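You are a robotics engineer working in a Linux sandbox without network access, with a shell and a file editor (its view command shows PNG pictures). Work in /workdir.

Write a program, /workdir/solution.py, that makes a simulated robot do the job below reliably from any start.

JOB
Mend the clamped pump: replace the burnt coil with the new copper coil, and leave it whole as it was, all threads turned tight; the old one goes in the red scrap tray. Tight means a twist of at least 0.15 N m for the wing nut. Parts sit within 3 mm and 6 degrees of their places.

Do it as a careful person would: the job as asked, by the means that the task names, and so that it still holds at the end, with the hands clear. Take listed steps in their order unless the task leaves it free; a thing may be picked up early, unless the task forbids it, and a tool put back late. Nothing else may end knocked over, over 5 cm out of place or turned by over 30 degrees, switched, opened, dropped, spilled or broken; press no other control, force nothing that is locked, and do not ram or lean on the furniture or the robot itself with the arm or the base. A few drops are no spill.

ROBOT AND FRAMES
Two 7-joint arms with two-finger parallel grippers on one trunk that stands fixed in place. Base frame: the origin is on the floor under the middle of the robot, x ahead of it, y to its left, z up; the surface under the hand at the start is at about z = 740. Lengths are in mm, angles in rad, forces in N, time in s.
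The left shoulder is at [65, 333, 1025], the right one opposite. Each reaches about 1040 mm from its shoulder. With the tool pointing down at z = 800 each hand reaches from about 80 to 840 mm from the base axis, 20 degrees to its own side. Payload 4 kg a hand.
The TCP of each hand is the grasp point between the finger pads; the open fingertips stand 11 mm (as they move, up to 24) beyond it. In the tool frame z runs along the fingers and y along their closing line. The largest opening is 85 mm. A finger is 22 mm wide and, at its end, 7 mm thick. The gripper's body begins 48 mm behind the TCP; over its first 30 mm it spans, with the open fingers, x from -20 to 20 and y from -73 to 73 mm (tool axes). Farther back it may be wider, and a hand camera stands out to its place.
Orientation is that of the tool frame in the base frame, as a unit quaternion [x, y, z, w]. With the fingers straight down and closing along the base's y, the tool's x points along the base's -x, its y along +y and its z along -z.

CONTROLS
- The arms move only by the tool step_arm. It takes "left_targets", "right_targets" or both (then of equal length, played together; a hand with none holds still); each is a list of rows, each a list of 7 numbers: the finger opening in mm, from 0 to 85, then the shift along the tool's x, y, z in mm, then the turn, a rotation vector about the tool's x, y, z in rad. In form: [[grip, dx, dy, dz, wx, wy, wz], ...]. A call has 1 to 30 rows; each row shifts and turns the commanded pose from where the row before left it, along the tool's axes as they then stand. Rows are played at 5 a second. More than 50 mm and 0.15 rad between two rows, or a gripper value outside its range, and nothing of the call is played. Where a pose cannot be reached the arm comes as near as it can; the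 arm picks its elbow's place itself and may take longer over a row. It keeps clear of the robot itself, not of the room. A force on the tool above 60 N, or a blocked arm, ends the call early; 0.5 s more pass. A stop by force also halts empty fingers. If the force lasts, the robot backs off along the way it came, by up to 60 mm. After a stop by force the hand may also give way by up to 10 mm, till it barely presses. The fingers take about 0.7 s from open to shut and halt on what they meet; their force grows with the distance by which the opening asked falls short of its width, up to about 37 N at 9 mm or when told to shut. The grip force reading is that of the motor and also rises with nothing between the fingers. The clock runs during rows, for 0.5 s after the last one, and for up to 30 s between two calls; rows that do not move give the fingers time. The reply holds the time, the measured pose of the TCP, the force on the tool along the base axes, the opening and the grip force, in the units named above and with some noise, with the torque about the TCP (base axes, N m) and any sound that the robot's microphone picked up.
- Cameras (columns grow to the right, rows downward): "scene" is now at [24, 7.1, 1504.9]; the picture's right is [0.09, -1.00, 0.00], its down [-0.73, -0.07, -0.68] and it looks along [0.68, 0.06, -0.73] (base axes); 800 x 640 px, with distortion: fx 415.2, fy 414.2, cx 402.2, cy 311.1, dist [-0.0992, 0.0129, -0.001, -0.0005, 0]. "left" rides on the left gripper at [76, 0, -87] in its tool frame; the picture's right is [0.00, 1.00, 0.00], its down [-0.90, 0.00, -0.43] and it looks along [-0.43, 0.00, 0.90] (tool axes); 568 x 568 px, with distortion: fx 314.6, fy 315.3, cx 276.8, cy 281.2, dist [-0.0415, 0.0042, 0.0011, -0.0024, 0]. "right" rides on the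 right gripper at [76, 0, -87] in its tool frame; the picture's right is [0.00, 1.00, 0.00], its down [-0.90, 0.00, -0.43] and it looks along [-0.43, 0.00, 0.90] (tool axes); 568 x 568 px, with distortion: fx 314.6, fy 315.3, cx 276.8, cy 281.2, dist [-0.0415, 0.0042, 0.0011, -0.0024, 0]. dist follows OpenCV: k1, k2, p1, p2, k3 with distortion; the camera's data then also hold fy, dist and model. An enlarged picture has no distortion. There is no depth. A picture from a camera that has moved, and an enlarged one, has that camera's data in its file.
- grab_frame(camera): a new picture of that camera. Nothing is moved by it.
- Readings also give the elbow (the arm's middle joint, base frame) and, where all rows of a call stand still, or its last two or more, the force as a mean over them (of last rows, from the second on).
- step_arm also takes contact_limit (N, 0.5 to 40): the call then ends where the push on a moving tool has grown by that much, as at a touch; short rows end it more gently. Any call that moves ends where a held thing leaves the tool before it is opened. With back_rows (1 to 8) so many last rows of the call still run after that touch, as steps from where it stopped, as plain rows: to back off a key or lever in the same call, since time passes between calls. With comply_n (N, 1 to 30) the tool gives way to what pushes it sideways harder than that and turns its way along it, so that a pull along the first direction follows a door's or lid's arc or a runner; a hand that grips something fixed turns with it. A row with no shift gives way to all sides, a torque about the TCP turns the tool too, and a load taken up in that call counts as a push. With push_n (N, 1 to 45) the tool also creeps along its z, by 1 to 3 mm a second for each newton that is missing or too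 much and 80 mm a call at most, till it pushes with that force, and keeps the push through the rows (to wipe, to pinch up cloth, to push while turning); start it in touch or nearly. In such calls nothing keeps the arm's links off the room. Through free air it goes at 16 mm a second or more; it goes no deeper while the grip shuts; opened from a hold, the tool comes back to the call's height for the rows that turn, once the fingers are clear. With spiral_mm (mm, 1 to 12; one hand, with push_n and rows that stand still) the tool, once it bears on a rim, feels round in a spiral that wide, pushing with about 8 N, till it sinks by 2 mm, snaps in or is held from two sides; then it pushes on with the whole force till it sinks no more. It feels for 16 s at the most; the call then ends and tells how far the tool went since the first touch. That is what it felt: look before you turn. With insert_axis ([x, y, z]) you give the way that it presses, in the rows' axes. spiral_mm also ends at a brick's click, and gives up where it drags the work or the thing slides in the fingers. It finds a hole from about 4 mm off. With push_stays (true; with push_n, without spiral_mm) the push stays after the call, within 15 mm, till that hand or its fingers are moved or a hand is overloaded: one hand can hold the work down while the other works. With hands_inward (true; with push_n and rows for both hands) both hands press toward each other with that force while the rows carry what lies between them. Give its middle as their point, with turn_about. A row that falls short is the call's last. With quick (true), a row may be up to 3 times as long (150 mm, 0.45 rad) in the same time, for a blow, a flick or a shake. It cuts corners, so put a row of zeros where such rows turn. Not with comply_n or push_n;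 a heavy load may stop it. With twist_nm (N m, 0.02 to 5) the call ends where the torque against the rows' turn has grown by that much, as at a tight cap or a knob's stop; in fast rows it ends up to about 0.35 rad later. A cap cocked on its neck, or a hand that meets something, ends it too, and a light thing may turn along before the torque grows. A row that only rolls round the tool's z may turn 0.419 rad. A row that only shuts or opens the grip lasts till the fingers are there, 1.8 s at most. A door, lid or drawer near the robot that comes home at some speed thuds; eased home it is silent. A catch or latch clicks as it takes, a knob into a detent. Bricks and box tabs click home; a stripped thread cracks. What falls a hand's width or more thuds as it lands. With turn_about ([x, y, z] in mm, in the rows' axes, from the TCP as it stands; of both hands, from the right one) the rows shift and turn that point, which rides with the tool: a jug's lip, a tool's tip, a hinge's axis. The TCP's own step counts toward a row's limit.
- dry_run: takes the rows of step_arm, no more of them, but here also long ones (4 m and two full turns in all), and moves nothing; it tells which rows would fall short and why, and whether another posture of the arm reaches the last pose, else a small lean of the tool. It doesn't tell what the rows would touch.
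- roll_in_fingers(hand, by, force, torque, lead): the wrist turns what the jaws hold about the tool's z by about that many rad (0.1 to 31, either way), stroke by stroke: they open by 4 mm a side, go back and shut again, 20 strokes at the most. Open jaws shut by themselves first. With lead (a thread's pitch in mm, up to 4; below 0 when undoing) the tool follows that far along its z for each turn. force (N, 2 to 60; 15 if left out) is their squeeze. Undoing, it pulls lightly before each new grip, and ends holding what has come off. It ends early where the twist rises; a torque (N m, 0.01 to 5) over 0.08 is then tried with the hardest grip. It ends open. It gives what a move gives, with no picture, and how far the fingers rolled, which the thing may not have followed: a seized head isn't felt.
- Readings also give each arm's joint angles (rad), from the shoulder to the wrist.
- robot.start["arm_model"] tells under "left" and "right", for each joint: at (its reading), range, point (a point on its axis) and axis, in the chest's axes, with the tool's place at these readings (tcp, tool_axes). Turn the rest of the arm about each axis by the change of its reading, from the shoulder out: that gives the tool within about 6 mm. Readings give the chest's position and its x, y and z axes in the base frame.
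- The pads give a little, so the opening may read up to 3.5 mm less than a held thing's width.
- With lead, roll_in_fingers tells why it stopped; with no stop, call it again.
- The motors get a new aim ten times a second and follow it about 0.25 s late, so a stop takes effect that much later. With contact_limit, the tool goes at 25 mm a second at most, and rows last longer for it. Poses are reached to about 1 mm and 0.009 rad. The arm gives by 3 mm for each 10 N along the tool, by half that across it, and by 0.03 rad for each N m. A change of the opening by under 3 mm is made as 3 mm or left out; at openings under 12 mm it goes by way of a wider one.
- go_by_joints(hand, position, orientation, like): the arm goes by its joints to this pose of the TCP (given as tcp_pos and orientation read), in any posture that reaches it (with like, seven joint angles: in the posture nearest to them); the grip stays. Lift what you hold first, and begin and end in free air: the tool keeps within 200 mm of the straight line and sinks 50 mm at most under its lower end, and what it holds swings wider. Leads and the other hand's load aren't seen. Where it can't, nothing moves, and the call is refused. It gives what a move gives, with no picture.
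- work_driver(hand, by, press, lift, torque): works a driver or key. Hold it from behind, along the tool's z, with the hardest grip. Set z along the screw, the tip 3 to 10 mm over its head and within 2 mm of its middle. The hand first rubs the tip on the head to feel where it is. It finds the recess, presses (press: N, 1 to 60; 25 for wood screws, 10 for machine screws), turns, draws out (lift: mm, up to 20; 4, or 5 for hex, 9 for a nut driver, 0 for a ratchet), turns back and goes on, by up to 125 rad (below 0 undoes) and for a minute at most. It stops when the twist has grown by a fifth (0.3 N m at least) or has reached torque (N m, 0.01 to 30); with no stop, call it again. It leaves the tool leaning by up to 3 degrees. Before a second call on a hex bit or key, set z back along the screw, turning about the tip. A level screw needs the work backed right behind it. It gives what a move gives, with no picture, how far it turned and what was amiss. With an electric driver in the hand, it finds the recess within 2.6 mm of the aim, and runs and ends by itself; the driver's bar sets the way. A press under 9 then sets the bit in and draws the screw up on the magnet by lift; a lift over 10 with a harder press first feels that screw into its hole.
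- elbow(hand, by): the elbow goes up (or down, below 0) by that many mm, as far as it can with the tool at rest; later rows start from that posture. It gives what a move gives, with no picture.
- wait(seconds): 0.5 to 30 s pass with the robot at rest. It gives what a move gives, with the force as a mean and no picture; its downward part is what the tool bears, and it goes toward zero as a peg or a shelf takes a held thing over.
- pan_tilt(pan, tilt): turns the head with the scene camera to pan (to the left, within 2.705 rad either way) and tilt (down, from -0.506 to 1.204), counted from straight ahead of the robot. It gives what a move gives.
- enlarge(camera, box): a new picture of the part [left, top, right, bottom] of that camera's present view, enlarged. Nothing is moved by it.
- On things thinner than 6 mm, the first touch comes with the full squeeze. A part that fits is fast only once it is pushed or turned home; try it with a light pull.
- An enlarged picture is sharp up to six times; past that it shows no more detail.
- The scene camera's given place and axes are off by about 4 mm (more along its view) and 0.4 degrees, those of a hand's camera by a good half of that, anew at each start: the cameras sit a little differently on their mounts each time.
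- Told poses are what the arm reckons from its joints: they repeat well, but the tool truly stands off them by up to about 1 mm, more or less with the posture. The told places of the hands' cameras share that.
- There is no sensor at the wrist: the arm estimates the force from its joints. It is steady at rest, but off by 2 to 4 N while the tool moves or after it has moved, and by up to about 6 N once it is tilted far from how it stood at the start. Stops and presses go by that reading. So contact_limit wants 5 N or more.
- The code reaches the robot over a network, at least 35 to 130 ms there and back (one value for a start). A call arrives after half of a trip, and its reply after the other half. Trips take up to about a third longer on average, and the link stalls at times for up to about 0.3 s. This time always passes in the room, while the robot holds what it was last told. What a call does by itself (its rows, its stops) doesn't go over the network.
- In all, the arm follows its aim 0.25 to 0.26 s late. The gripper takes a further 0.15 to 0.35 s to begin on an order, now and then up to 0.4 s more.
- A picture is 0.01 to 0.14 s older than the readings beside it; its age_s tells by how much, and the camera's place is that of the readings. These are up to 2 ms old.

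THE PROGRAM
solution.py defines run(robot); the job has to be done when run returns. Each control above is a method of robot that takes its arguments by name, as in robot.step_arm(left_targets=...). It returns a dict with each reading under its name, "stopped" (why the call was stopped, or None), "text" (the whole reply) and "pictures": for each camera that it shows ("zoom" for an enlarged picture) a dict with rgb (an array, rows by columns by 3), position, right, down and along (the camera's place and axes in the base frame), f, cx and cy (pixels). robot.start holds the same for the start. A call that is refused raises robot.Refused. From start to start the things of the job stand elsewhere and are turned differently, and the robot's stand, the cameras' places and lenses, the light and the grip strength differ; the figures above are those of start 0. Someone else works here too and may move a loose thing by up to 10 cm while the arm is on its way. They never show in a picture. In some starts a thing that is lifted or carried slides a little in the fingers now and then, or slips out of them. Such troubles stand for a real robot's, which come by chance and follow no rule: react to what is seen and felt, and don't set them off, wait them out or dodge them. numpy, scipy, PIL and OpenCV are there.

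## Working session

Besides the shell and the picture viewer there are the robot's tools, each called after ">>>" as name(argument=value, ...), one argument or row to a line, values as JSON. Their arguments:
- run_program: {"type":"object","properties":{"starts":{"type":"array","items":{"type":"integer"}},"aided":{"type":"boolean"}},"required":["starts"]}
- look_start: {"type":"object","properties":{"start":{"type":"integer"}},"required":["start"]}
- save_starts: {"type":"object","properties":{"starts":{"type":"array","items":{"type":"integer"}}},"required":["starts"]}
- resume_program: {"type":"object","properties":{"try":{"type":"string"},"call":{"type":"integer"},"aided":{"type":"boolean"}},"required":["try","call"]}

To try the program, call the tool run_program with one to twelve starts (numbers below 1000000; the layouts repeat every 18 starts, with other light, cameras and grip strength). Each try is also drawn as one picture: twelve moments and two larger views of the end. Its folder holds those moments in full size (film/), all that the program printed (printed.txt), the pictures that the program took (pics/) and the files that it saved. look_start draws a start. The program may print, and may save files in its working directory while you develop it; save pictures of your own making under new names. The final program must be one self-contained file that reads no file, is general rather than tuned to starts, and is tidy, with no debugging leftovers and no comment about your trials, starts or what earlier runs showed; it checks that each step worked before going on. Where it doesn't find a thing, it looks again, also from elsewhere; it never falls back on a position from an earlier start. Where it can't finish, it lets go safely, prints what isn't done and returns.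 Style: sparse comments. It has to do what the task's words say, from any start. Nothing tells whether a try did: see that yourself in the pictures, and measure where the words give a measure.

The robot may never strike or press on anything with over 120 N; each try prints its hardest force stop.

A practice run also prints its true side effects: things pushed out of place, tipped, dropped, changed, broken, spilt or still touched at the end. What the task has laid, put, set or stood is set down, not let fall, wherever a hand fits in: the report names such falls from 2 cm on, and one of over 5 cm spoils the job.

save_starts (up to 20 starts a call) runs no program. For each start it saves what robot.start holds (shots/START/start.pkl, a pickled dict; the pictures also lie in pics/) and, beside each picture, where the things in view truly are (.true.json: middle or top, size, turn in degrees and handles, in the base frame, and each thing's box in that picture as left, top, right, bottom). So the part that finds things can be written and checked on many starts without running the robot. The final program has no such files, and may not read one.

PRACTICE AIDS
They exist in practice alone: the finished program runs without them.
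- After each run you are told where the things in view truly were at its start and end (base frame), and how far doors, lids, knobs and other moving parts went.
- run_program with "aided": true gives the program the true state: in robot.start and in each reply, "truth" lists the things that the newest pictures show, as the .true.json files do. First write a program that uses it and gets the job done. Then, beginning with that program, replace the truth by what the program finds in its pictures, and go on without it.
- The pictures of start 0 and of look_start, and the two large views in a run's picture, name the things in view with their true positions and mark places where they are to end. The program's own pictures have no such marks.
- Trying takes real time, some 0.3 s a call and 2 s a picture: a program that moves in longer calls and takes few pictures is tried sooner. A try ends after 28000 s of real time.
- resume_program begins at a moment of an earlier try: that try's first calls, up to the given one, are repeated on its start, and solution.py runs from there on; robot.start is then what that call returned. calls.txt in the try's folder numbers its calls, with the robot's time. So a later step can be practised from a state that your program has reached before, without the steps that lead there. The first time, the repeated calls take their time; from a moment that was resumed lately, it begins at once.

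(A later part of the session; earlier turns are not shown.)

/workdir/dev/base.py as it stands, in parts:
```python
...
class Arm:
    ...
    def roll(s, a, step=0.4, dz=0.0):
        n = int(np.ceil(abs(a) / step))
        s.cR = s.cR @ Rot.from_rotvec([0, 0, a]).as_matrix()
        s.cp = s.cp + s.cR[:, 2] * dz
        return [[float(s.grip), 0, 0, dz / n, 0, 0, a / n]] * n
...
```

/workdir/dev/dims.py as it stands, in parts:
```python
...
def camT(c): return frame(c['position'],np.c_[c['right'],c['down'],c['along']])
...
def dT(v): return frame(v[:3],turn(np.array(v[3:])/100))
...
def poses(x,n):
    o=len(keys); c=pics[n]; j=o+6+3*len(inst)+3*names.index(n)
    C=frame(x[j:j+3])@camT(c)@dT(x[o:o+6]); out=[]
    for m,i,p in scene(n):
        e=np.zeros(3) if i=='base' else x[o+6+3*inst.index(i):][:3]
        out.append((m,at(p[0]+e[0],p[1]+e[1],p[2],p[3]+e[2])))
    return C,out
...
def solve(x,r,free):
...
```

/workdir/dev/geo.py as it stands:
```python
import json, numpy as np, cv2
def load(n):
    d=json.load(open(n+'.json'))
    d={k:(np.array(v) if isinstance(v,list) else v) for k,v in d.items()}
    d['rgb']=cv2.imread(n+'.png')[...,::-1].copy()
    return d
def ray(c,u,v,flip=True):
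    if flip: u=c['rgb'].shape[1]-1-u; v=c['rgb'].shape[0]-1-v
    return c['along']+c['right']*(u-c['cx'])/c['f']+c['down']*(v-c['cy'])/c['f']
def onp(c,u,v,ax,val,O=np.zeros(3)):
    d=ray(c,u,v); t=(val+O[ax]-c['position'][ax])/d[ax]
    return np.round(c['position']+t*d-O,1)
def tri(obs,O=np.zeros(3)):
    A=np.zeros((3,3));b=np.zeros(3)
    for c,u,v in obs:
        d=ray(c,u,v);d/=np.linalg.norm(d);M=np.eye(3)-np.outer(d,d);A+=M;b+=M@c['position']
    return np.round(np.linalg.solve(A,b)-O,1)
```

View /tmp/m.png

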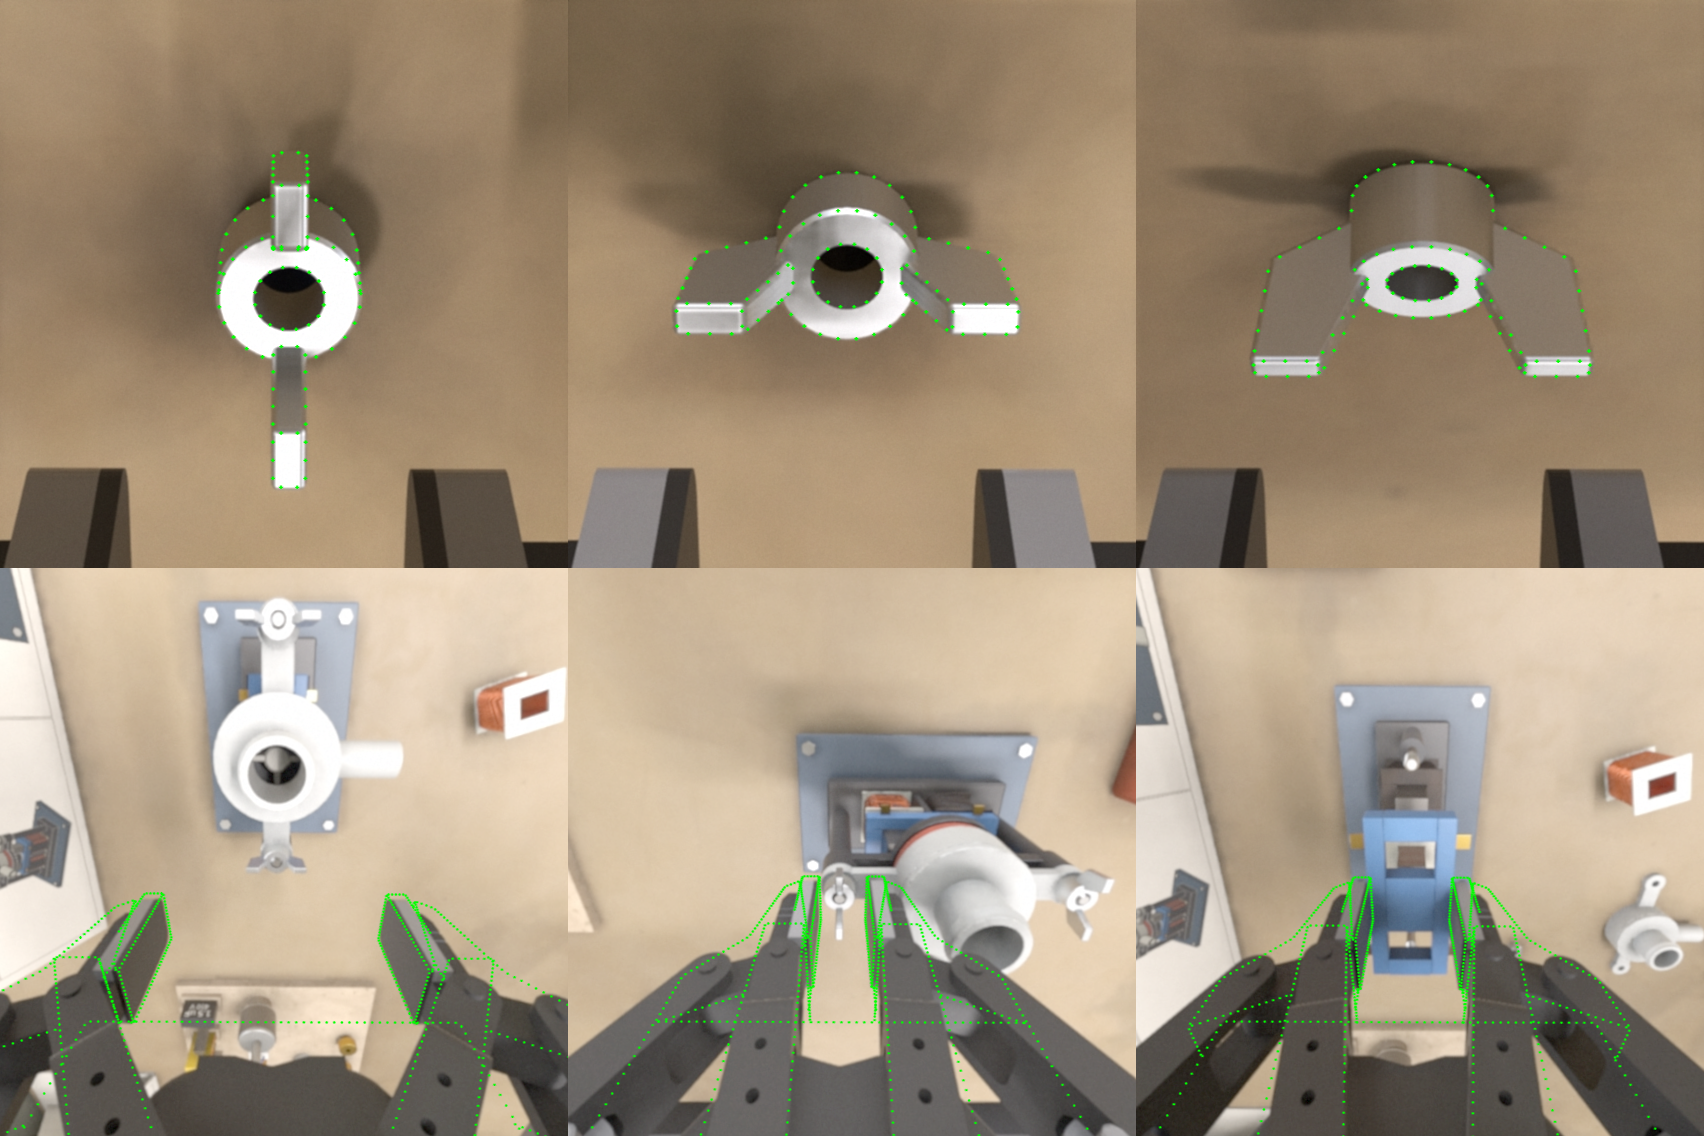

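```bash
cd /workdir/dev; cat > col.py <<'EOF'
import pickle,json,numpy as np,cv2
np.set_printoptions(precision=2,suppress=True,linewidth=200)
def pr(c,p):
    q=np.array([c['right'],c['down'],c['along']])@(np.array(p)-c['position'])
    K=np.array([[c['f'],0,c['cx']],[0,c['fy'],c['cy']],[0,0,1]])
    return cv2.projectPoints(q[None],np.zeros(3),np.zeros(3),K,c['dist'])[0].ravel()
for s in range(18):
    st=pickle.load(open(f'../shots/{s}/start.pkl','rb'))
    T={t['name']:t for t in json.load(open(f'../shots/{s}/pics/000_scene.true.json'))['things'] if 'size' in t}
    P=np.array(T['rotor housing']['centre']);P[2]=740
    c=st['pictures']['scene'];out=[]
    for n,p in[('table',P+[-250,200,0]),('plate',P+[-42,0,10]),('green',P+[-150,-650,0]),('tray',T['red scrap tray'].get('top',T['red scrap tray'].get('centre'))),('cu',P+[-18,21,42]),('cov',P+[-40,0,131])]:
        u,v=pr(c,p).round().astype(int);m=np.median(c['rgb'][v-1:v+2,u-1:u+2].reshape(-1,3),0)+4
        out.append('%s %3d %5.2f %5.2f'%(n,m[1],np.log(m[0]/m[1]),np.log(m[2]/m[1])))
    print(s,' | '.join(out))
EOF
python3 col.py; python3 -c "
from geo import *
from dims import *
x=np.load('/tmp/x.npy')
c=load('/workdir/runs/002_start9/cardz');T=camT(c)@dT(x[len(keys):][:6]);c['position']=T[:3,3];c['right'],c['down'],c['along']=T[:3,:3].T
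O=np.array([728,-120,740.]);k=568/1300
for n,u,v,z in[('back rim outer',1080,947,35),('left rim outer',955,1105,35),('left rim inner',968,1105,35),('front rim outer',1150,1217,35),('front rim inner',1150,1204,35),('front foot',1150,1279,0),('left foot',950,1160,0),('floor back',1080,1008,4)]: print(n,onp(c,u*k,v*k,2,z,O))
"
```

```text
0 table 133  0.25 -0.39 | plate  98 -0.04  0.03 | green 143 -0.18 -0.27 | tray  73  0.60 -0.21 | cu  92  0.71 -0.51 | cov 256  0.01 -0.07
1 table 129  0.19 -0.31 | plate  90 -0.09  0.11 | green 131 -0.25 -0.19 | tray 103  0.60 -0.22 | cu  98  0.59 -0.44 | cov 136  0.16 -0.08
2 table  98  0.21 -0.37 | plate  77 -0.07  0.08 | green 132 -0.20 -0.29 | tray  81  0.62 -0.30 | cu  86  0.54 -0.52 | cov 157  0.07 -0.11
3 table 151  0.20 -0.32 | plate  67  0.03  0.06 | green 176 -0.22 -0.20 | tray 100  0.64 -0.27 | cu  99  0.78 -0.59 | cov 226  0.04 -0.07
4 table 102  0.16 -0.29 | plate  74 -0.15  0.07 | green 134 -0.27 -0.23 | tray  91  0.55 -0.26 | cu 159  0.42 -0.34 | cov 185  0.01 -0.07
5 table 125  0.22 -0.31 | plate  51  0.02  0.08 | green 139 -0.22 -0.22 | tray  88  0.61 -0.27 | cu  61  0.78 -0.53 | cov 135  0.09 -0.11
6 table 100  0.21 -0.26 | plate 116 -0.03  0.07 | green 152 -0.18 -0.21 | tray  94  0.66 -0.20 | cu 133  0.64 -0.45 | cov 248  0.03 -0.05
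7 table 138  0.20 -0.32 | plate  93 -0.07  0.08 | green 158 -0.20 -0.23 | tray 110  0.59 -0.23 | cu  58  0.81 -0.66 | cov  89  0.35 -0.13
8 table 117  0.16 -0.26 | plate  78 -0.12  0.12 | green 143 -0.29 -0.16 | tray  94  0.59 -0.24 | cu 112  0.64 -0.44 | cov 189 -0.01 -0.03
9 table 131  0.14 -0.26 | plate  91 -0.14  0.15 | green 152 -0.28 -0.16 | tray 124  0.46 -0.15 | cu  77  0.64 -0.49 | cov 202 -0.01 -0.02
10 table 101  0.24 -0.32 | plate  76 -0.04  0.10 | green 136 -0.16 -0.18 | tray 108  0.52 -0.18 | cu  43  0.85 -0.77 | cov 123  0.12 -0.08
11 table 135  0.21 -0.34 | plate  89 -0.07  0.07 | green 147 -0.23 -0.24 | tray  27  0.26 -0.16 | cu  96  0.63 -0.54 | cov 211  0.04 -0.09
12 table 107  0.13 -0.29 | plate  69 -0.16  0.12 | green 132 -0.31 -0.17 | tray  99  0.45 -0.14 | cu  86  0.69 -0.58 | cov 174 -0.02 -0.04
13 table 104  0.16 -0.26 | plate  63 -0.15  0.13 | green 109 -0.28 -0.18 | tray  81  0.56 -0.27 | cu  83  0.69 -0.43 | cov 151 -0.01 -0.02
14 table 109  0.18 -0.25 | plate  68 -0.11  0.14 | green 138 -0.25 -0.14 | tray  87  0.63 -0.20 | cu 114  0.56 -0.37 | cov 177  0.03  0.00
15 table 119  0.18 -0.28 | plate  72 -0.09  0.13 | green 119 -0.27 -0.19 | tray  81  0.60 -0.20 | cu 113  0.48 -0.25 | cov 129  0.07 -0.06
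16 table 119  0.18 -0.27 | plate  97 -0.12  0.13 | green 145 -0.28 -0.18 | tray 119  0.45 -0.15 | cu  74  0.65 -0.33 | cov 220  0.01 -0.03
17 table 131  0.16 -0.26 | plate  80 -0.12  0.12 | green 155 -0.26 -0.15 | tray 120  0.45 -0.11 | cu 105  0.61 -0.42 | cov 184  0.00 -0.03
back rim outer [45.   3.8 35. ]
left rim outer [-20.4  69.6  35. ]
left rim inner [-20.4  65.6  35. ]
front rim outer [-53.6  25.7  35. ]
front rim inner [-50.   23.9  35. ]
front foot [-49.9  15.7   0. ]
left foot [-14.2  64.5   0. ]
floor back [44.7 -2.3  4. ]
```

```bash
mkdir -p /workdir/src; cd /workdir/src; cat > 1_shapes.py <<'EOF'
"""Replace the burnt coil of the clamped pump.

Things are found by fitting wire models of them to enlarged camera pictures.
Poses are 4x4 matrices in mm; a part's origin is the middle of its underside.
"""
import copy

import cv2
import numpy as np
from scipy.spatial.transform import Rotation

PI = np.pi
X, Y, Z = np.eye(3)
inv = np.linalg.inv
norm = np.linalg.norm


# ---------------------------------------------------------------- geometry

def unit(v):
    return v / np.maximum(norm(v, axis=-1, keepdims=True), 1e-9)


def wrap(angle):
    return (angle + PI) % (2 * PI) - PI


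def turn(vector):
    return Rotation.from_rotvec(vector).as_matrix()


def rotvec(matrix):
    return Rotation.from_matrix(matrix[:3, :3]).as_rotvec()


def frame(point=(0, 0, 0), axes=np.eye(3)):
    pose = np.eye(4)
    pose[:3, :3], pose[:3, 3] = axes, point
    return pose


def apply(pose, points):
    return np.asarray(points, float) @ pose[:3, :3].T + pose[:3, 3]


def raised(pose, height):
    return frame(Z * height) @ pose


def nudged(pose, shift, spin, centre):
    """The pose turned about a point, then shifted, both in base axes."""
    return frame(centre + shift, turn(spin)) @ frame(-centre) @ pose


def heading(pose):
    return np.arctan2(pose[1, 0] - pose[0, 1], pose[0, 0] + pose[1, 1])


def lean(pose):
    return np.arccos(np.clip(pose[2, 2], -1, 1))


def grid(reach, step, u=X, v=Y):
    ticks = np.arange(-np.ceil(reach / step), np.ceil(reach / step) + 1) * step
    a, b = (m.ravel() for m in np.meshgrid(ticks, ticks))
    keep = np.hypot(a, b) <= reach + step / 2
    return np.outer(a[keep], u) + np.outer(b[keep], v)


# ------------------------------------------------------------------ shapes

class Prism:
    """A convex outline drawn out along z; a hole has rims but no body."""

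    def __init__(self, outline, z0, z1, tint=None, hole=False):
        a = np.array(outline, float)
        if np.sum(a[:, 0] * np.roll(a[:, 1], -1) - a[:, 1] * np.roll(a[:, 0], -1)) < 0:
            a = a[::-1]
        b, count = np.roll(a, -1, 0), len(a)
        side = unit(np.c_[b[:, 1] - a[:, 1], a[:, 0] - b[:, 0], np.zeros(count)])
        up = np.tile(Z, (count, 1))
        a0, b0, a1, b1 = (np.c_[q, np.full(count, z)] for z in (z0, z1) for q in (a, b))
        self.tint, self.hole = tint, hole
        self.normals = np.r_[side, [Z, -Z]]
        self.offsets = np.r_[np.sum(side * a0, 1), z1, -z0]
        # An edge is its two ends and the normals of its two faces.
        if hole:
            edges = [(a1, b1, up, up), (a0, b0, -up, -up)]
        else:
            edges = [(a1, b1, side, up), (a0, b0, side, -up), (a0, a1, side, np.roll(side, 1, 0))]
        self.edges = np.concatenate(edges, 1)

    def at(self, pose):
        other = copy.copy(self)
        other.normals = self.normals @ pose[:3, :3].T
        other.offsets = self.offsets + other.normals @ pose[:3, 3]
        other.edges = self.edges @ pose[:3, :3].T
        other.edges[:2] += pose[:3, 3]
        return other


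def box(x, y, half_x, half_y, z0, z1, tint=None, hole=False, corner=0):
    arc = np.linspace(0, PI / 2, 5 if corner else 1)
    outline = [(x + sx * (half_x - corner + corner * np.cos(t)), y + sy * (half_y - corner + corner * np.sin(t)))
               for sx, sy in ((1, 1), (-1, 1), (-1, -1), (1, -1)) for t in arc[::sx * sy]]
    return Prism(outline, z0, z1, tint, hole)


def disc(x, y, radius, z0, z1, tint=None, hole=False, sides=None):
    sides = sides or (16 if radius < 5 else 24 if radius < 12 else 40)
    t = np.arange(sides) * 2 * PI / sides
    radius *= 1 + (PI / sides) ** 2 / 3
    return Prism(np.c_[x + radius * np.cos(t), y + radius * np.sin(t)], z0, z1, tint, hole)


class Shape:
    """Prisms that form one rigid thing, with points along their edges."""

    def __init__(self, prisms, spacing=1.5):
        self.prisms = prisms
        self.solids = [p for p in prisms if not p.hole]
        a, b, first, second = np.concatenate([p.edges for p in prisms], 1)
        counts = np.maximum(1, np.round(norm(b - a, axis=1) / spacing)).astype(int)
        i = np.repeat(np.arange(len(a)), counts)
        t = np.concatenate([(np.arange(c) + 0.5) / c for c in counts])[:, None]
        points = a[i] + t * (b - a)[i]
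        buried = sum(((points @ s.normals.T - s.offsets).max(1) < -0.3) for s in self.solids) > 0
        order = np.random.default_rng(0).permutation(np.flatnonzero(~buried))
        i = i[order]
        self.points, self.tangents = points[order], unit(b - a)[i]
        self.faces = first[i], second[i]
        bend = np.sum(first[i] * second[i], 1)
        self.rounded = (bend > 0.9) & (bend < 0.9999)
        self.middle = (a.min(0) + a.max(0)) / 2
        self.radius = norm(a - self.middle, axis=1).max()

    def entry(self, origins, rays, slack=0.2):
        """For each solid, at which multiple of its ray each line enters it."""
        found = []
        for solid in self.solids:
            rate = rays @ solid.normals.T
            rate[np.abs(rate) < 1e-9] = 1e-9
            t = (solid.offsets - slack - origins @ solid.normals.T) / rate
            near = np.where(rate < 0, t, 0).max(1).clip(0)
            found.append(np.where(near < np.where(rate > 0, t, np.inf).min(1), near, np.inf))
        return np.array(found)

    def hides(self, points, eye):
        return self.entry(points, eye - points).min(0) < 1

    def facing(self, eye, most):
        """Indices of the edge points that show from a place."""
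        first, second = (np.sum((eye - self.points) * n, 1) > 0 for n in self.faces)
        i = np.flatnonzero(np.where(self.rounded, first != second, first | second))[:most]
        return i[~self.hides(self.points[i], eye)]

    def gap(self, points):
        """Roughly, the least distance of the points from the body."""
        return min((points @ s.normals.T - s.offsets).max(1).min() for s in self.solids)


def joined(members):
    return Shape([p.at(pose) for shape, pose in members for p in shape.prisms], 2.0)


BOTH = (-1, 1)
ACROSS_X = frame(axes=np.c_[Y, Z, X])
ACROSS_Y = frame(axes=np.c_[X, Z, -Y])
STUD_Y, STUD_TOP, LEG_Y, LEG_TOP = 53.0, 127.0, 21.0, 90.0

STAND = Shape(
    [box(0, 0, 54.8, 84.8, 0, 9.5, 'blue'), box(0, 0, 25.9, 62.4, 9.5, 23.5), box(0, 0, 16.8, 2, 23.5, 62)]
    + [disc(46 * s, 76 * t, 4.45, 9.5, 12.6, sides=6) for s in BOTH for t in BOTH]
    + [p for s in BOTH for p in (disc(0, STUD_Y * s, 6.35, 23.5, 96), disc(0, STUD_Y * s, 2.85, 96, 126.6),
                                 box(0, LEG_Y * s, 8.85, 6.75, 23.5, 89.7))], 2.0)


def coil_shape(flange, wire):
    return Shape([box(0, 0, 19, 17, 0, 1.8, flange), box(0, 0, 19, 17, 36.2, 38, flange),
                  box(0, 0, 17.5, 15.6, 1.8, 36.2, wire, corner=6), box(0, 0, 9.4, 7.45, 0, 38, hole=True)], 1.0)


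COIL, BURNT_COIL = coil_shape('pale', 'red'), coil_shape('dark', 'dark')
BRIDGE = Shape(
    [box(0, 0, 16.95, 37.9, 0, 8.9, 'blue')]
    + [p for s in BOTH for p in (box(0, LEG_Y * s, 9.7, 7.8, 0, 8.9, hole=True), box(0, 27 * s, 23, 3, 4.2, 4.8))], 1.0)
HOUSING = Shape(
    [disc(0, 0, 13.2, 0, 23.5, 'dark'), disc(0, 0, 27.8, 23.5, 31.3, 'dark'), box(0, 0, 6.9, 47, 23.5, 30.7, 'dark'),
     disc(0, 0, 26.45, 31.3, 39), disc(0, 0, 21.15, 31.3, 39, hole=True), disc(0, 0, 5.8, 38, 52.2, 'pale')]
    + [p for s in BOTH for p in (disc(0, STUD_Y * s, 8.9, 23.5, 39, 'dark'),
                                 disc(0, STUD_Y * s, 3.35, 23.5, 39, hole=True))])
COVER = Shape(
    [disc(0, 0, 28, 0, 21.8, 'pale'), disc(0, 0, 13.9, 21.8, 46, 'pale'), disc(0, 0, 15.2, 39.5, 41.5, 'pale'),
     disc(0, 0, 10.8, 0, 46, hole=True), box(0, 0, 7, 48, 0, 5.7, 'pale'),
     disc(0, 10.7, 8.5, -56, -20, 'pale').at(ACROSS_X)]
    + [p for s in BOTH for p in (disc(0, STUD_Y * s, 9, 0, 5.7, 'pale'), disc(0, STUD_Y * s, 3.4, 0, 5.7, hole=True))])
NUT = Shape(
    [disc(0, 0, 6.7, 0, 9, 'pale'), disc(0, 0, 3.3, 0, 9, hole=True)]
    + [Prism([(5.1 * s, 2.5), (14 * s, 7.6), (15.15 * s, 18), (9.3 * s, 18), (5.1 * s, 9)], -1.5, 1.5).at(ACROSS_Y)
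       for s in BOTH], 0.6)
TRAY_FLOOR = 4.0
TRAY = Shape([box(0, 0, 65, 50, 0, 35, 'red', corner=8), box(0, 0, 61, 46, 0, 35, hole=True, corner=5)], 2.5)
TRAY_WALLS = Shape([box(0, 0, 65, 50, 0, TRAY_FLOOR)]
                   + [p for s in BOTH for p in (box(63 * s, 0, 2, 50, 0, 35), box(0, 48 * s, 65, 2, 0, 35))], 5.0)


def fingertip(opening):
    """How far the fingertips stand beyond the TCP; they swing out as they shut."""
    return np.sqrt(57.5 ** 2 - (opening / 2 - 5.7) ** 2) - 33


def pads_shape(opening):
    tip = fingertip(opening)
    return Shape([box(0, s * (opening / 2 + 3.5), 11, 3.5, tip - 37.5, tip) for s in BOTH], 1.0)


def hand_shape(opening, whole=False):
    """The gripper in its tool frame; whole, with its camera and the wrist."""
    tip, half = fingertip(opening), opening / 2
    prisms = pads_shape(opening).prisms + [box(0, 0, 20, 37, -100, -48 if whole else -60)]
    for s in BOTH:
        finger = [(half + 7, tip - 8), (half + 12, tip - 12), (half + 18, tip - 40), (half + 31, tip - 55),
                  (half + 31, tip - 68), (half + 1, tip - 55), (half + 1, tip - 37)]
        link = [(half + 1, tip - 42), (half + 12, tip - 42), (20, -80), (7, -80)]
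        prisms += [Prism(np.array(finger) * [s, 1], -13.5, 13.5).at(ACROSS_X),
                   Prism(np.array(link) * [s, 1], -20, 20).at(ACROSS_X)]
    if whole:
        prisms += [disc(0, 0, 42, -140, -78, sides=16), disc(0, 0, 48, -300, -140, sides=16),
                   box(80, 0, 22, 20, -120, -76), box(50, 0, 25, 48, -185, -140), box(0, 0, 20, half + 31, -80, -48)]
    return Shape(prisms, 4.0)
EOF
cat > 2_vision.py <<'EOF'


# ------------------------------------------------------------------ vision

def chroma(rgb):
    """Redness, blueness and lightness of colours."""
    r, g, b = np.moveaxis(rgb.astype(np.float32) + 4, -1, 0)
    return np.log(r / g), np.log(b / g), g


def tinted(rgb, tint):
    redness, blueness, light = chroma(rgb)
    if tint == 'red':
        return (redness > 0.36) & (light > 20)
    if tint == 'blue':
        return (blueness - redness > 0.03) & (redness < 0.06)
    if tint == 'pale':
        return (redness - blueness < 0.3) & (redness > -0.1) & (blueness < 0.1) & (light > 70)
    return (light < 60) | ((light < 150) & (redness - blueness < 0.3))


class Shot:
    """An undistorted picture, its camera, and the known things that may hide others."""

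    def __init__(self, picture, mount, blockers=()):
        self.rgb = np.asarray(picture['rgb'])
        self.f, self.centre = picture['f'], np.array([picture['cx'], picture['cy']])
        self.told = frame(picture['position'], np.c_[picture['right'], picture['down'], picture['along']])
        self.pose = self.told @ mount
        self.blockers = list(blockers)
        self.size = np.array(self.rgb.shape[1::-1])
        self.tone = np.sqrt(self.rgb.astype(np.float32) * 255)
        self.smooth = cv2.GaussianBlur(self.tone, (0, 0), 1.0)

    @property
    def eye(self):
        return self.pose[:3, 3]

    def project(self, points):
        local = apply(inv(self.pose), points)
        return self.centre + self.f * local[..., :2] / np.maximum(local[..., 2:], 1)

    def rays(self, uv):
        return np.c_[(uv - self.centre) / self.f, np.ones(len(uv))] @ self.pose[:3, :3].T

    def inside(self, uv, border=3):
        return ((uv >= border) & (uv < self.size - border)).all(-1)

    def scale(self, point):
        """Pixels to the mm at a point."""
        return self.f / max((point - self.eye) @ self.pose[:3, 2], 10)

    def sample(self, image, uv):
        uv = uv.astype(np.float32)
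        return cv2.remap(image, uv[..., 0], uv[..., 1], cv2.INTER_LINEAR, borderMode=cv2.BORDER_REPLICATE)

    def blocked(self, points, others=()):
        hidden = np.zeros(len(points), bool)
        for shape, pose in [*self.blockers, *others]:
            back = inv(pose)
            hidden |= shape.hides(apply(back, points), apply(back, self.eye))
        return hidden

    def outline(self, shape, pose, others=(), most=1500):
        """The visible edge points of a thing, their pixels and the edges' normals there."""
        i = shape.facing(apply(inv(pose), self.eye), most)
        points, tangents = apply(pose, shape.points[i]), shape.tangents[i] @ pose[:3, :3].T
        uv = self.project(points)
        along = self.project(points + 0.1 * tangents) - uv
        keep = self.inside(uv) & ~self.blocked(points, others)
        keep &= norm(along, axis=1) > 0.02 * self.scale(apply(pose, shape.middle))
        return points[keep], uv[keep], unit(along[keep])[:, ::-1] * [1, -1]

    def edges_near(self, uv, normals, reach):
        """How far along each normal an edge lies, and how clear it is (0 to 1)."""
        steps = np.arange(-np.ceil(reach) - 1, np.ceil(reach) + 1.1, 0.5)
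        line = uv[:, None] + steps[:, None] * normals[:, None]
        tangents = normals[:, None, ::-1] * [1, -1]
        left, mid, right = (self.sample(self.smooth, line + a * tangents) for a in (-1.5, 0, 1.5))
        profile = (left + mid + right) / 3
        across = norm(profile[:, 2:] - profile[:, :-2], axis=2)
        lengthwise = norm(right - left, axis=2)[:, 2:-2] / 3
        inner, steps = across[:, 1:-1], steps[2:-2]
        peak = (inner >= across[:, 2:]) & (inner > across[:, :-2]) & (inner > 2 * lengthwise) & (inner > 2.5)
        merit = peak * np.minimum(inner, 20) * np.exp(-(1.3 * steps / reach) ** 2)
        i, j = np.arange(len(uv)), merit.argmax(1)
        a, b, c = across[i, j], across[i, j + 1], across[i, j + 2]
        offset = steps[j] + np.clip(0.25 * (a - c) / np.minimum(a - 2 * b + c, -1e-6), -0.5, 0.5)
        return offset, peak[i, j] * np.minimum(b / 10, 1)

    def edge_maps(self, shrink):
        """How much each pixel of a shrunk copy looks like an edge, for eight directions."""
        small = cv2.resize(self.tone, None, fx=shrink, fy=shrink, interpolation=cv2.INTER_AREA)
        small = cv2.GaussianBlur(small, (0, 0), 0.7)
        gx, gy = (cv2.Sobel(small, cv2.CV_32F, a, 1 - a) / 8 for a in (1, 0))
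        total = (gx * gx + gy * gy).sum(2) + 1e-6
        maps = []
        for angle in np.arange(8) * PI / 8:
            energy = ((np.cos(angle) * gx + np.sin(angle) * gy) ** 2).sum(2).astype(np.float32)
            response = energy / (energy + 25) * (energy / total) ** 4
            response = (response + cv2.dilate(response, np.ones((3, 3)))) / 2
            maps.append(np.pad(response - 0.6 * cv2.GaussianBlur(response, (0, 0), 6), 1))
        return np.array(maps)

    def tint_share(self, shape, pose, others=()):
        """The share of a thing's visible surface that has the colour it should."""
        middle = apply(pose, shape.middle)
        uv = self.project(middle) + grid(1, 0.06)[:, :2] * shape.radius * self.scale(middle)
        uv = uv[self.inside(uv)]
        if not len(uv):
            return 0.0
        rays, back = self.rays(uv), inv(pose)
        t = shape.entry(apply(back, self.eye)[None], rays @ back[:3, :3].T, 0.6)
        hit = np.flatnonzero(np.isfinite(t.min(0)))
        hit = hit[~self.blocked(self.eye + rays[hit] * t.min(0)[hit, None], others)]
        tints = np.array([s.tint or '' for s in shape.solids])[t.argmin(0)[hit]]
        rgb = self.rgb[uv[hit, 1].astype(int), uv[hit, 0].astype(int)]
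        good = sum(tinted(rgb[tints == name], name).sum() for name in set(tints) - {''})
        return good / (np.sum(tints != '') + 3)


def scan(shot, shape, poses, shifts, step, others=(), keep=4):
    """The best few of all the poses at all the shifts, judged by the picture's edges."""
    shrink = min(1.0, 1.6 / (step * shot.scale(apply(poses[0], shape.middle))))
    maps = shot.edge_maps(shrink)
    rows, cols = maps.shape[1:]
    moves = (shifts @ shot.pose[:3, :3]).astype(np.float32)
    found = []
    for pose in poses:
        points, _, normals = shot.outline(shape, pose, others, 320)
        if len(points) < 12:
            continue
        way = np.round(np.arctan2(normals[:, 1], normals[:, 0]) * 8 / PI).astype(int) % 8
        x, y, z = (apply(inv(shot.pose), points).astype(np.float32)[:, None] + moves).transpose(2, 0, 1)
        u, v = (np.clip(a / z * (shot.f * shrink) + np.float32((c + 0.5) * shrink + 1), 0, top - 1).astype(np.int32)
                for a, c, top in ((x, shot.centre[0], cols), (y, shot.centre[1], rows)))
        score = maps[way[:, None], v, u].sum(0) / (len(points) + 20)
        found.append((score.max(), frame(shifts[score.argmax()]) @ pose))
    best = []
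    for _, pose in sorted(found, key=lambda item: -item[0]):
        probe = shape.points[:30]
        if all(norm(apply(pose, probe) - apply(other, probe), axis=1).mean() > 1.5 * step for other in best):
            best.append(pose)
            if len(best) == keep:
                break
    return best


def pull(shot, shape, pose, reach, others=()):
    """Edge points, their misfit in pixels, its weight, and its change with a shift of the point."""
    points, uv, normals = shot.outline(shape, pose, others)
    if not len(points):
        return points, np.zeros(0), np.zeros(0), points
    reach = max(2.0, reach * shot.scale(apply(pose, shape.middle)))
    offset, clarity = shot.edges_near(uv, normals, reach)
    x, y, z = apply(inv(shot.pose), points).T
    slope = np.c_[normals, -(normals[:, 0] * x + normals[:, 1] * y) / z] * (shot.f / z)[:, None]
    return points, offset, clarity / (1 + (2.5 * offset / reach) ** 2) / 9, slope @ shot.pose[:3, :3].T


def refine(shot, shape, pose, play, reach, others=(), axes=np.eye(3)):
    """Fit a pose to the edges; play is how freely it may shift and turn along the axes."""
    spread = np.kron(np.eye(2), axes) * np.asarray(play, float)
    start, centre, state = pose, apply(pose, shape.middle), np.zeros(6)
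    for share in (1, 0.8, 0.6, 0.4, 0.3, 0.2):
        points, offset, weight, slope = pull(shot, shape, pose, reach * share, others)
        rate = np.c_[slope, np.cross(points - apply(pose, shape.middle), slope)] @ spread
        state += np.linalg.solve(rate.T @ (rate * weight[:, None]) + np.eye(6), rate.T @ (weight * offset) - state)
        pose = nudged(start, *np.split(spread @ state, 2), centre)
    return pose


def agreement(shot, shape, pose, others=()):
    """The share of a thing's edges that the picture shows where the pose puts them."""
    _, uv, normals = shot.outline(shape, pose, others)
    if not len(uv):
        return 0.0
    near = max(1.2, 0.35 * shot.scale(apply(pose, shape.middle)))
    offset, clarity = shot.edges_near(uv, normals, 1.5 * near)
    return np.sum(np.minimum(2 * clarity, 1) * (np.abs(offset) < near)) / (len(uv) + 20)


def match(shot, shape, poses, shifts, step, play, others=(), axes=np.eye(3), keep=4):
    """The merit and the pose of the best fit of a thing near the poses."""
    best = (0.0, poses[0])
    for pose in scan(shot, shape, poses, shifts, step, others, keep):
        pose = refine(shot, shape, pose, play, 1.5 * step, others, axes)
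        merit = agreement(shot, shape, pose, others) * min(1.0, 0.3 + 1.4 * shot.tint_share(shape, pose, others))
        if merit > best[0]:
            best = (merit, pose)
    return best


def calibrate(views, shape, pose, fixed):
    """Fit a hand camera's mount and the pump's pose to several views of it and of the finger pads.

    A view is a shot and the pose of what it shows: None for the pump, else the pads' shape and pose.
    """
    spread = np.r_[2.5, 2.5, 3.5, [0.005] * 3, [0.5] * 3 if fixed else [8, 8, 2], 0.0005, 0.0005, 0.03,
                   [0.4] * 3 * len(views)]
    state, start, mount = np.zeros(len(spread)), pose, np.eye(4)
    for reach in (5, 4, 3, 2.5, 2, 1.5, 1, 0.7, 0.5, 0.4):
        stiffness, force = np.eye(len(state)), -state
        for k, (shot, pads) in enumerate(views):
            points, offset, weight, slope = pull(shot, *(pads or (shape, pose)), reach)
            rate = np.zeros((len(points), len(state)))
            rate[:, :3] = -slope @ shot.pose[:3, :3]
            rate[:, 3:6] = -np.cross(points - shot.eye, slope) @ shot.pose[:3, :3]
            if not pads:
                rate[:, 6:12] = np.c_[slope, np.cross(points - pose[:3, 3], slope)]
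            rate[:, 12 + 3 * k:15 + 3 * k] = -slope
            rate *= spread
            stiffness = stiffness + rate.T @ (rate * weight[:, None])
            force = force + rate.T @ (weight * offset)
        state = state + np.linalg.solve(stiffness, force)
        value = np.split(state * spread, len(state) // 3)
        mount, pose = frame(value[0], turn(value[1])), nudged(start, value[2], value[3], start[:3, 3])
        for (shot, _), sag in zip(views, value[4:]):
            shot.pose = frame(sag) @ shot.told @ mount
    return mount, pose


class Plan:
    """A picture redrawn as a view of the bench from above."""

    CELL = 2.5
    POINTS = np.stack(np.meshgrid(np.arange(150, 950, CELL), np.arange(-650, 750, CELL), indexing='ij'), -1)

    def __init__(self, shot, height):
        uv = shot.project(np.dstack([self.POINTS, np.full(self.POINTS.shape[:2], height)]))
        self.shown = shot.inside(uv)
        self.rgb = shot.sample(cv2.GaussianBlur(shot.rgb, (0, 0), 0.8), uv)

    def patches(self, mask, size, least):
        """The middles of the places where the mask is dense, the densest first."""
        cells = max(3, int(size / self.CELL) | 1)
        density = cv2.GaussianBlur((mask & self.shown).astype(np.float32), (0, 0), cells / 3)
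        peaks = (density >= cv2.dilate(density, np.ones((cells, cells)))) & (density > least)
        places = []
        for place in self.POINTS[peaks][np.argsort(-density[peaks])]:
            if all(norm(place - other) > size / 2 for other in places):
                places.append(place)
        return places

    def bare(self, around):
        """Where nothing but the bench top shows."""
        redness, blueness, light = chroma(cv2.GaussianBlur(self.rgb, (0, 0), 1.0))
        near = self.shown & (norm(self.POINTS - around[:2], axis=2) < 350) & (redness > 0.05)
        plain = self.shown & (light > 0.45 * np.median(light[near]))
        for channel, slack in ((redness, 0.09), (blueness, 0.11)):
            plain &= np.abs(channel - np.median(channel[near])) < slack
        shade = np.log(light)
        return plain & (np.abs(shade - cv2.GaussianBlur(shade, (0, 0), 3.0)) < 0.06)
EOF
cd ../dev; cat > t1.py <<'EOF'
exec(open('/workdir/src/1_shapes.py').read()+open('/workdir/src/2_vision.py').read())
import pickle,json,time
np.set_printoptions(precision=2,suppress=True,linewidth=200)
def und(c):
    K=np.array([[c['f'],0,c['cx']],[0,c['fy'],c['cy']],[0,0,1]]);K2=K.copy();K2[1,1]=c['f']
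    return dict(c,rgb=cv2.undistort(c['rgb'],K,np.array(c['dist']),None,K2))
ims=[]
for s in range(18):
    st=pickle.load(open(f'../shots/{s}/start.pkl','rb'))
    T={t['name']:t for t in json.load(open(f'../shots/{s}/pics/000_scene.true.json'))['things'] if 'size' in t}
    P=np.array(T['rotor housing']['centre'])
    sh=Shot(und(st['pictures']['scene']),np.eye(4))
    pl=Plan(sh,740);b=pl.bare(P-[150,0,0])
    im=pl.rgb.copy();im[~b]=im[~b]*.5+[0,0,100]
    def mark(ps,c):
        for p in ps: cv2.circle(im,(int((p[1]+650)/2.5),int((p[0]-150)/2.5)),4,c,-1)
    mark(pl.patches(tinted(pl.rgb,'blue'),130,.15),(0,255,255))
    p2=Plan(sh,760)
    mark(p2.patches(tinted(p2.rgb,'red'),100,.4),(255,0,0))
    r,bl,l=chroma(p2.rgb)
    mark(p2.patches(tinted(p2.rgb,'red')&(bl<-.33),30,.1),(255,255,0))
    ims.append(im[::-1,::-1])
cv2.imwrite('/tmp/m.png',np.vstack([np.hstack(ims[i*3:i*3+3]) for i in range(4)])[...,::-1])
EOF
python3 t1.py
```

```text
(no output)
```

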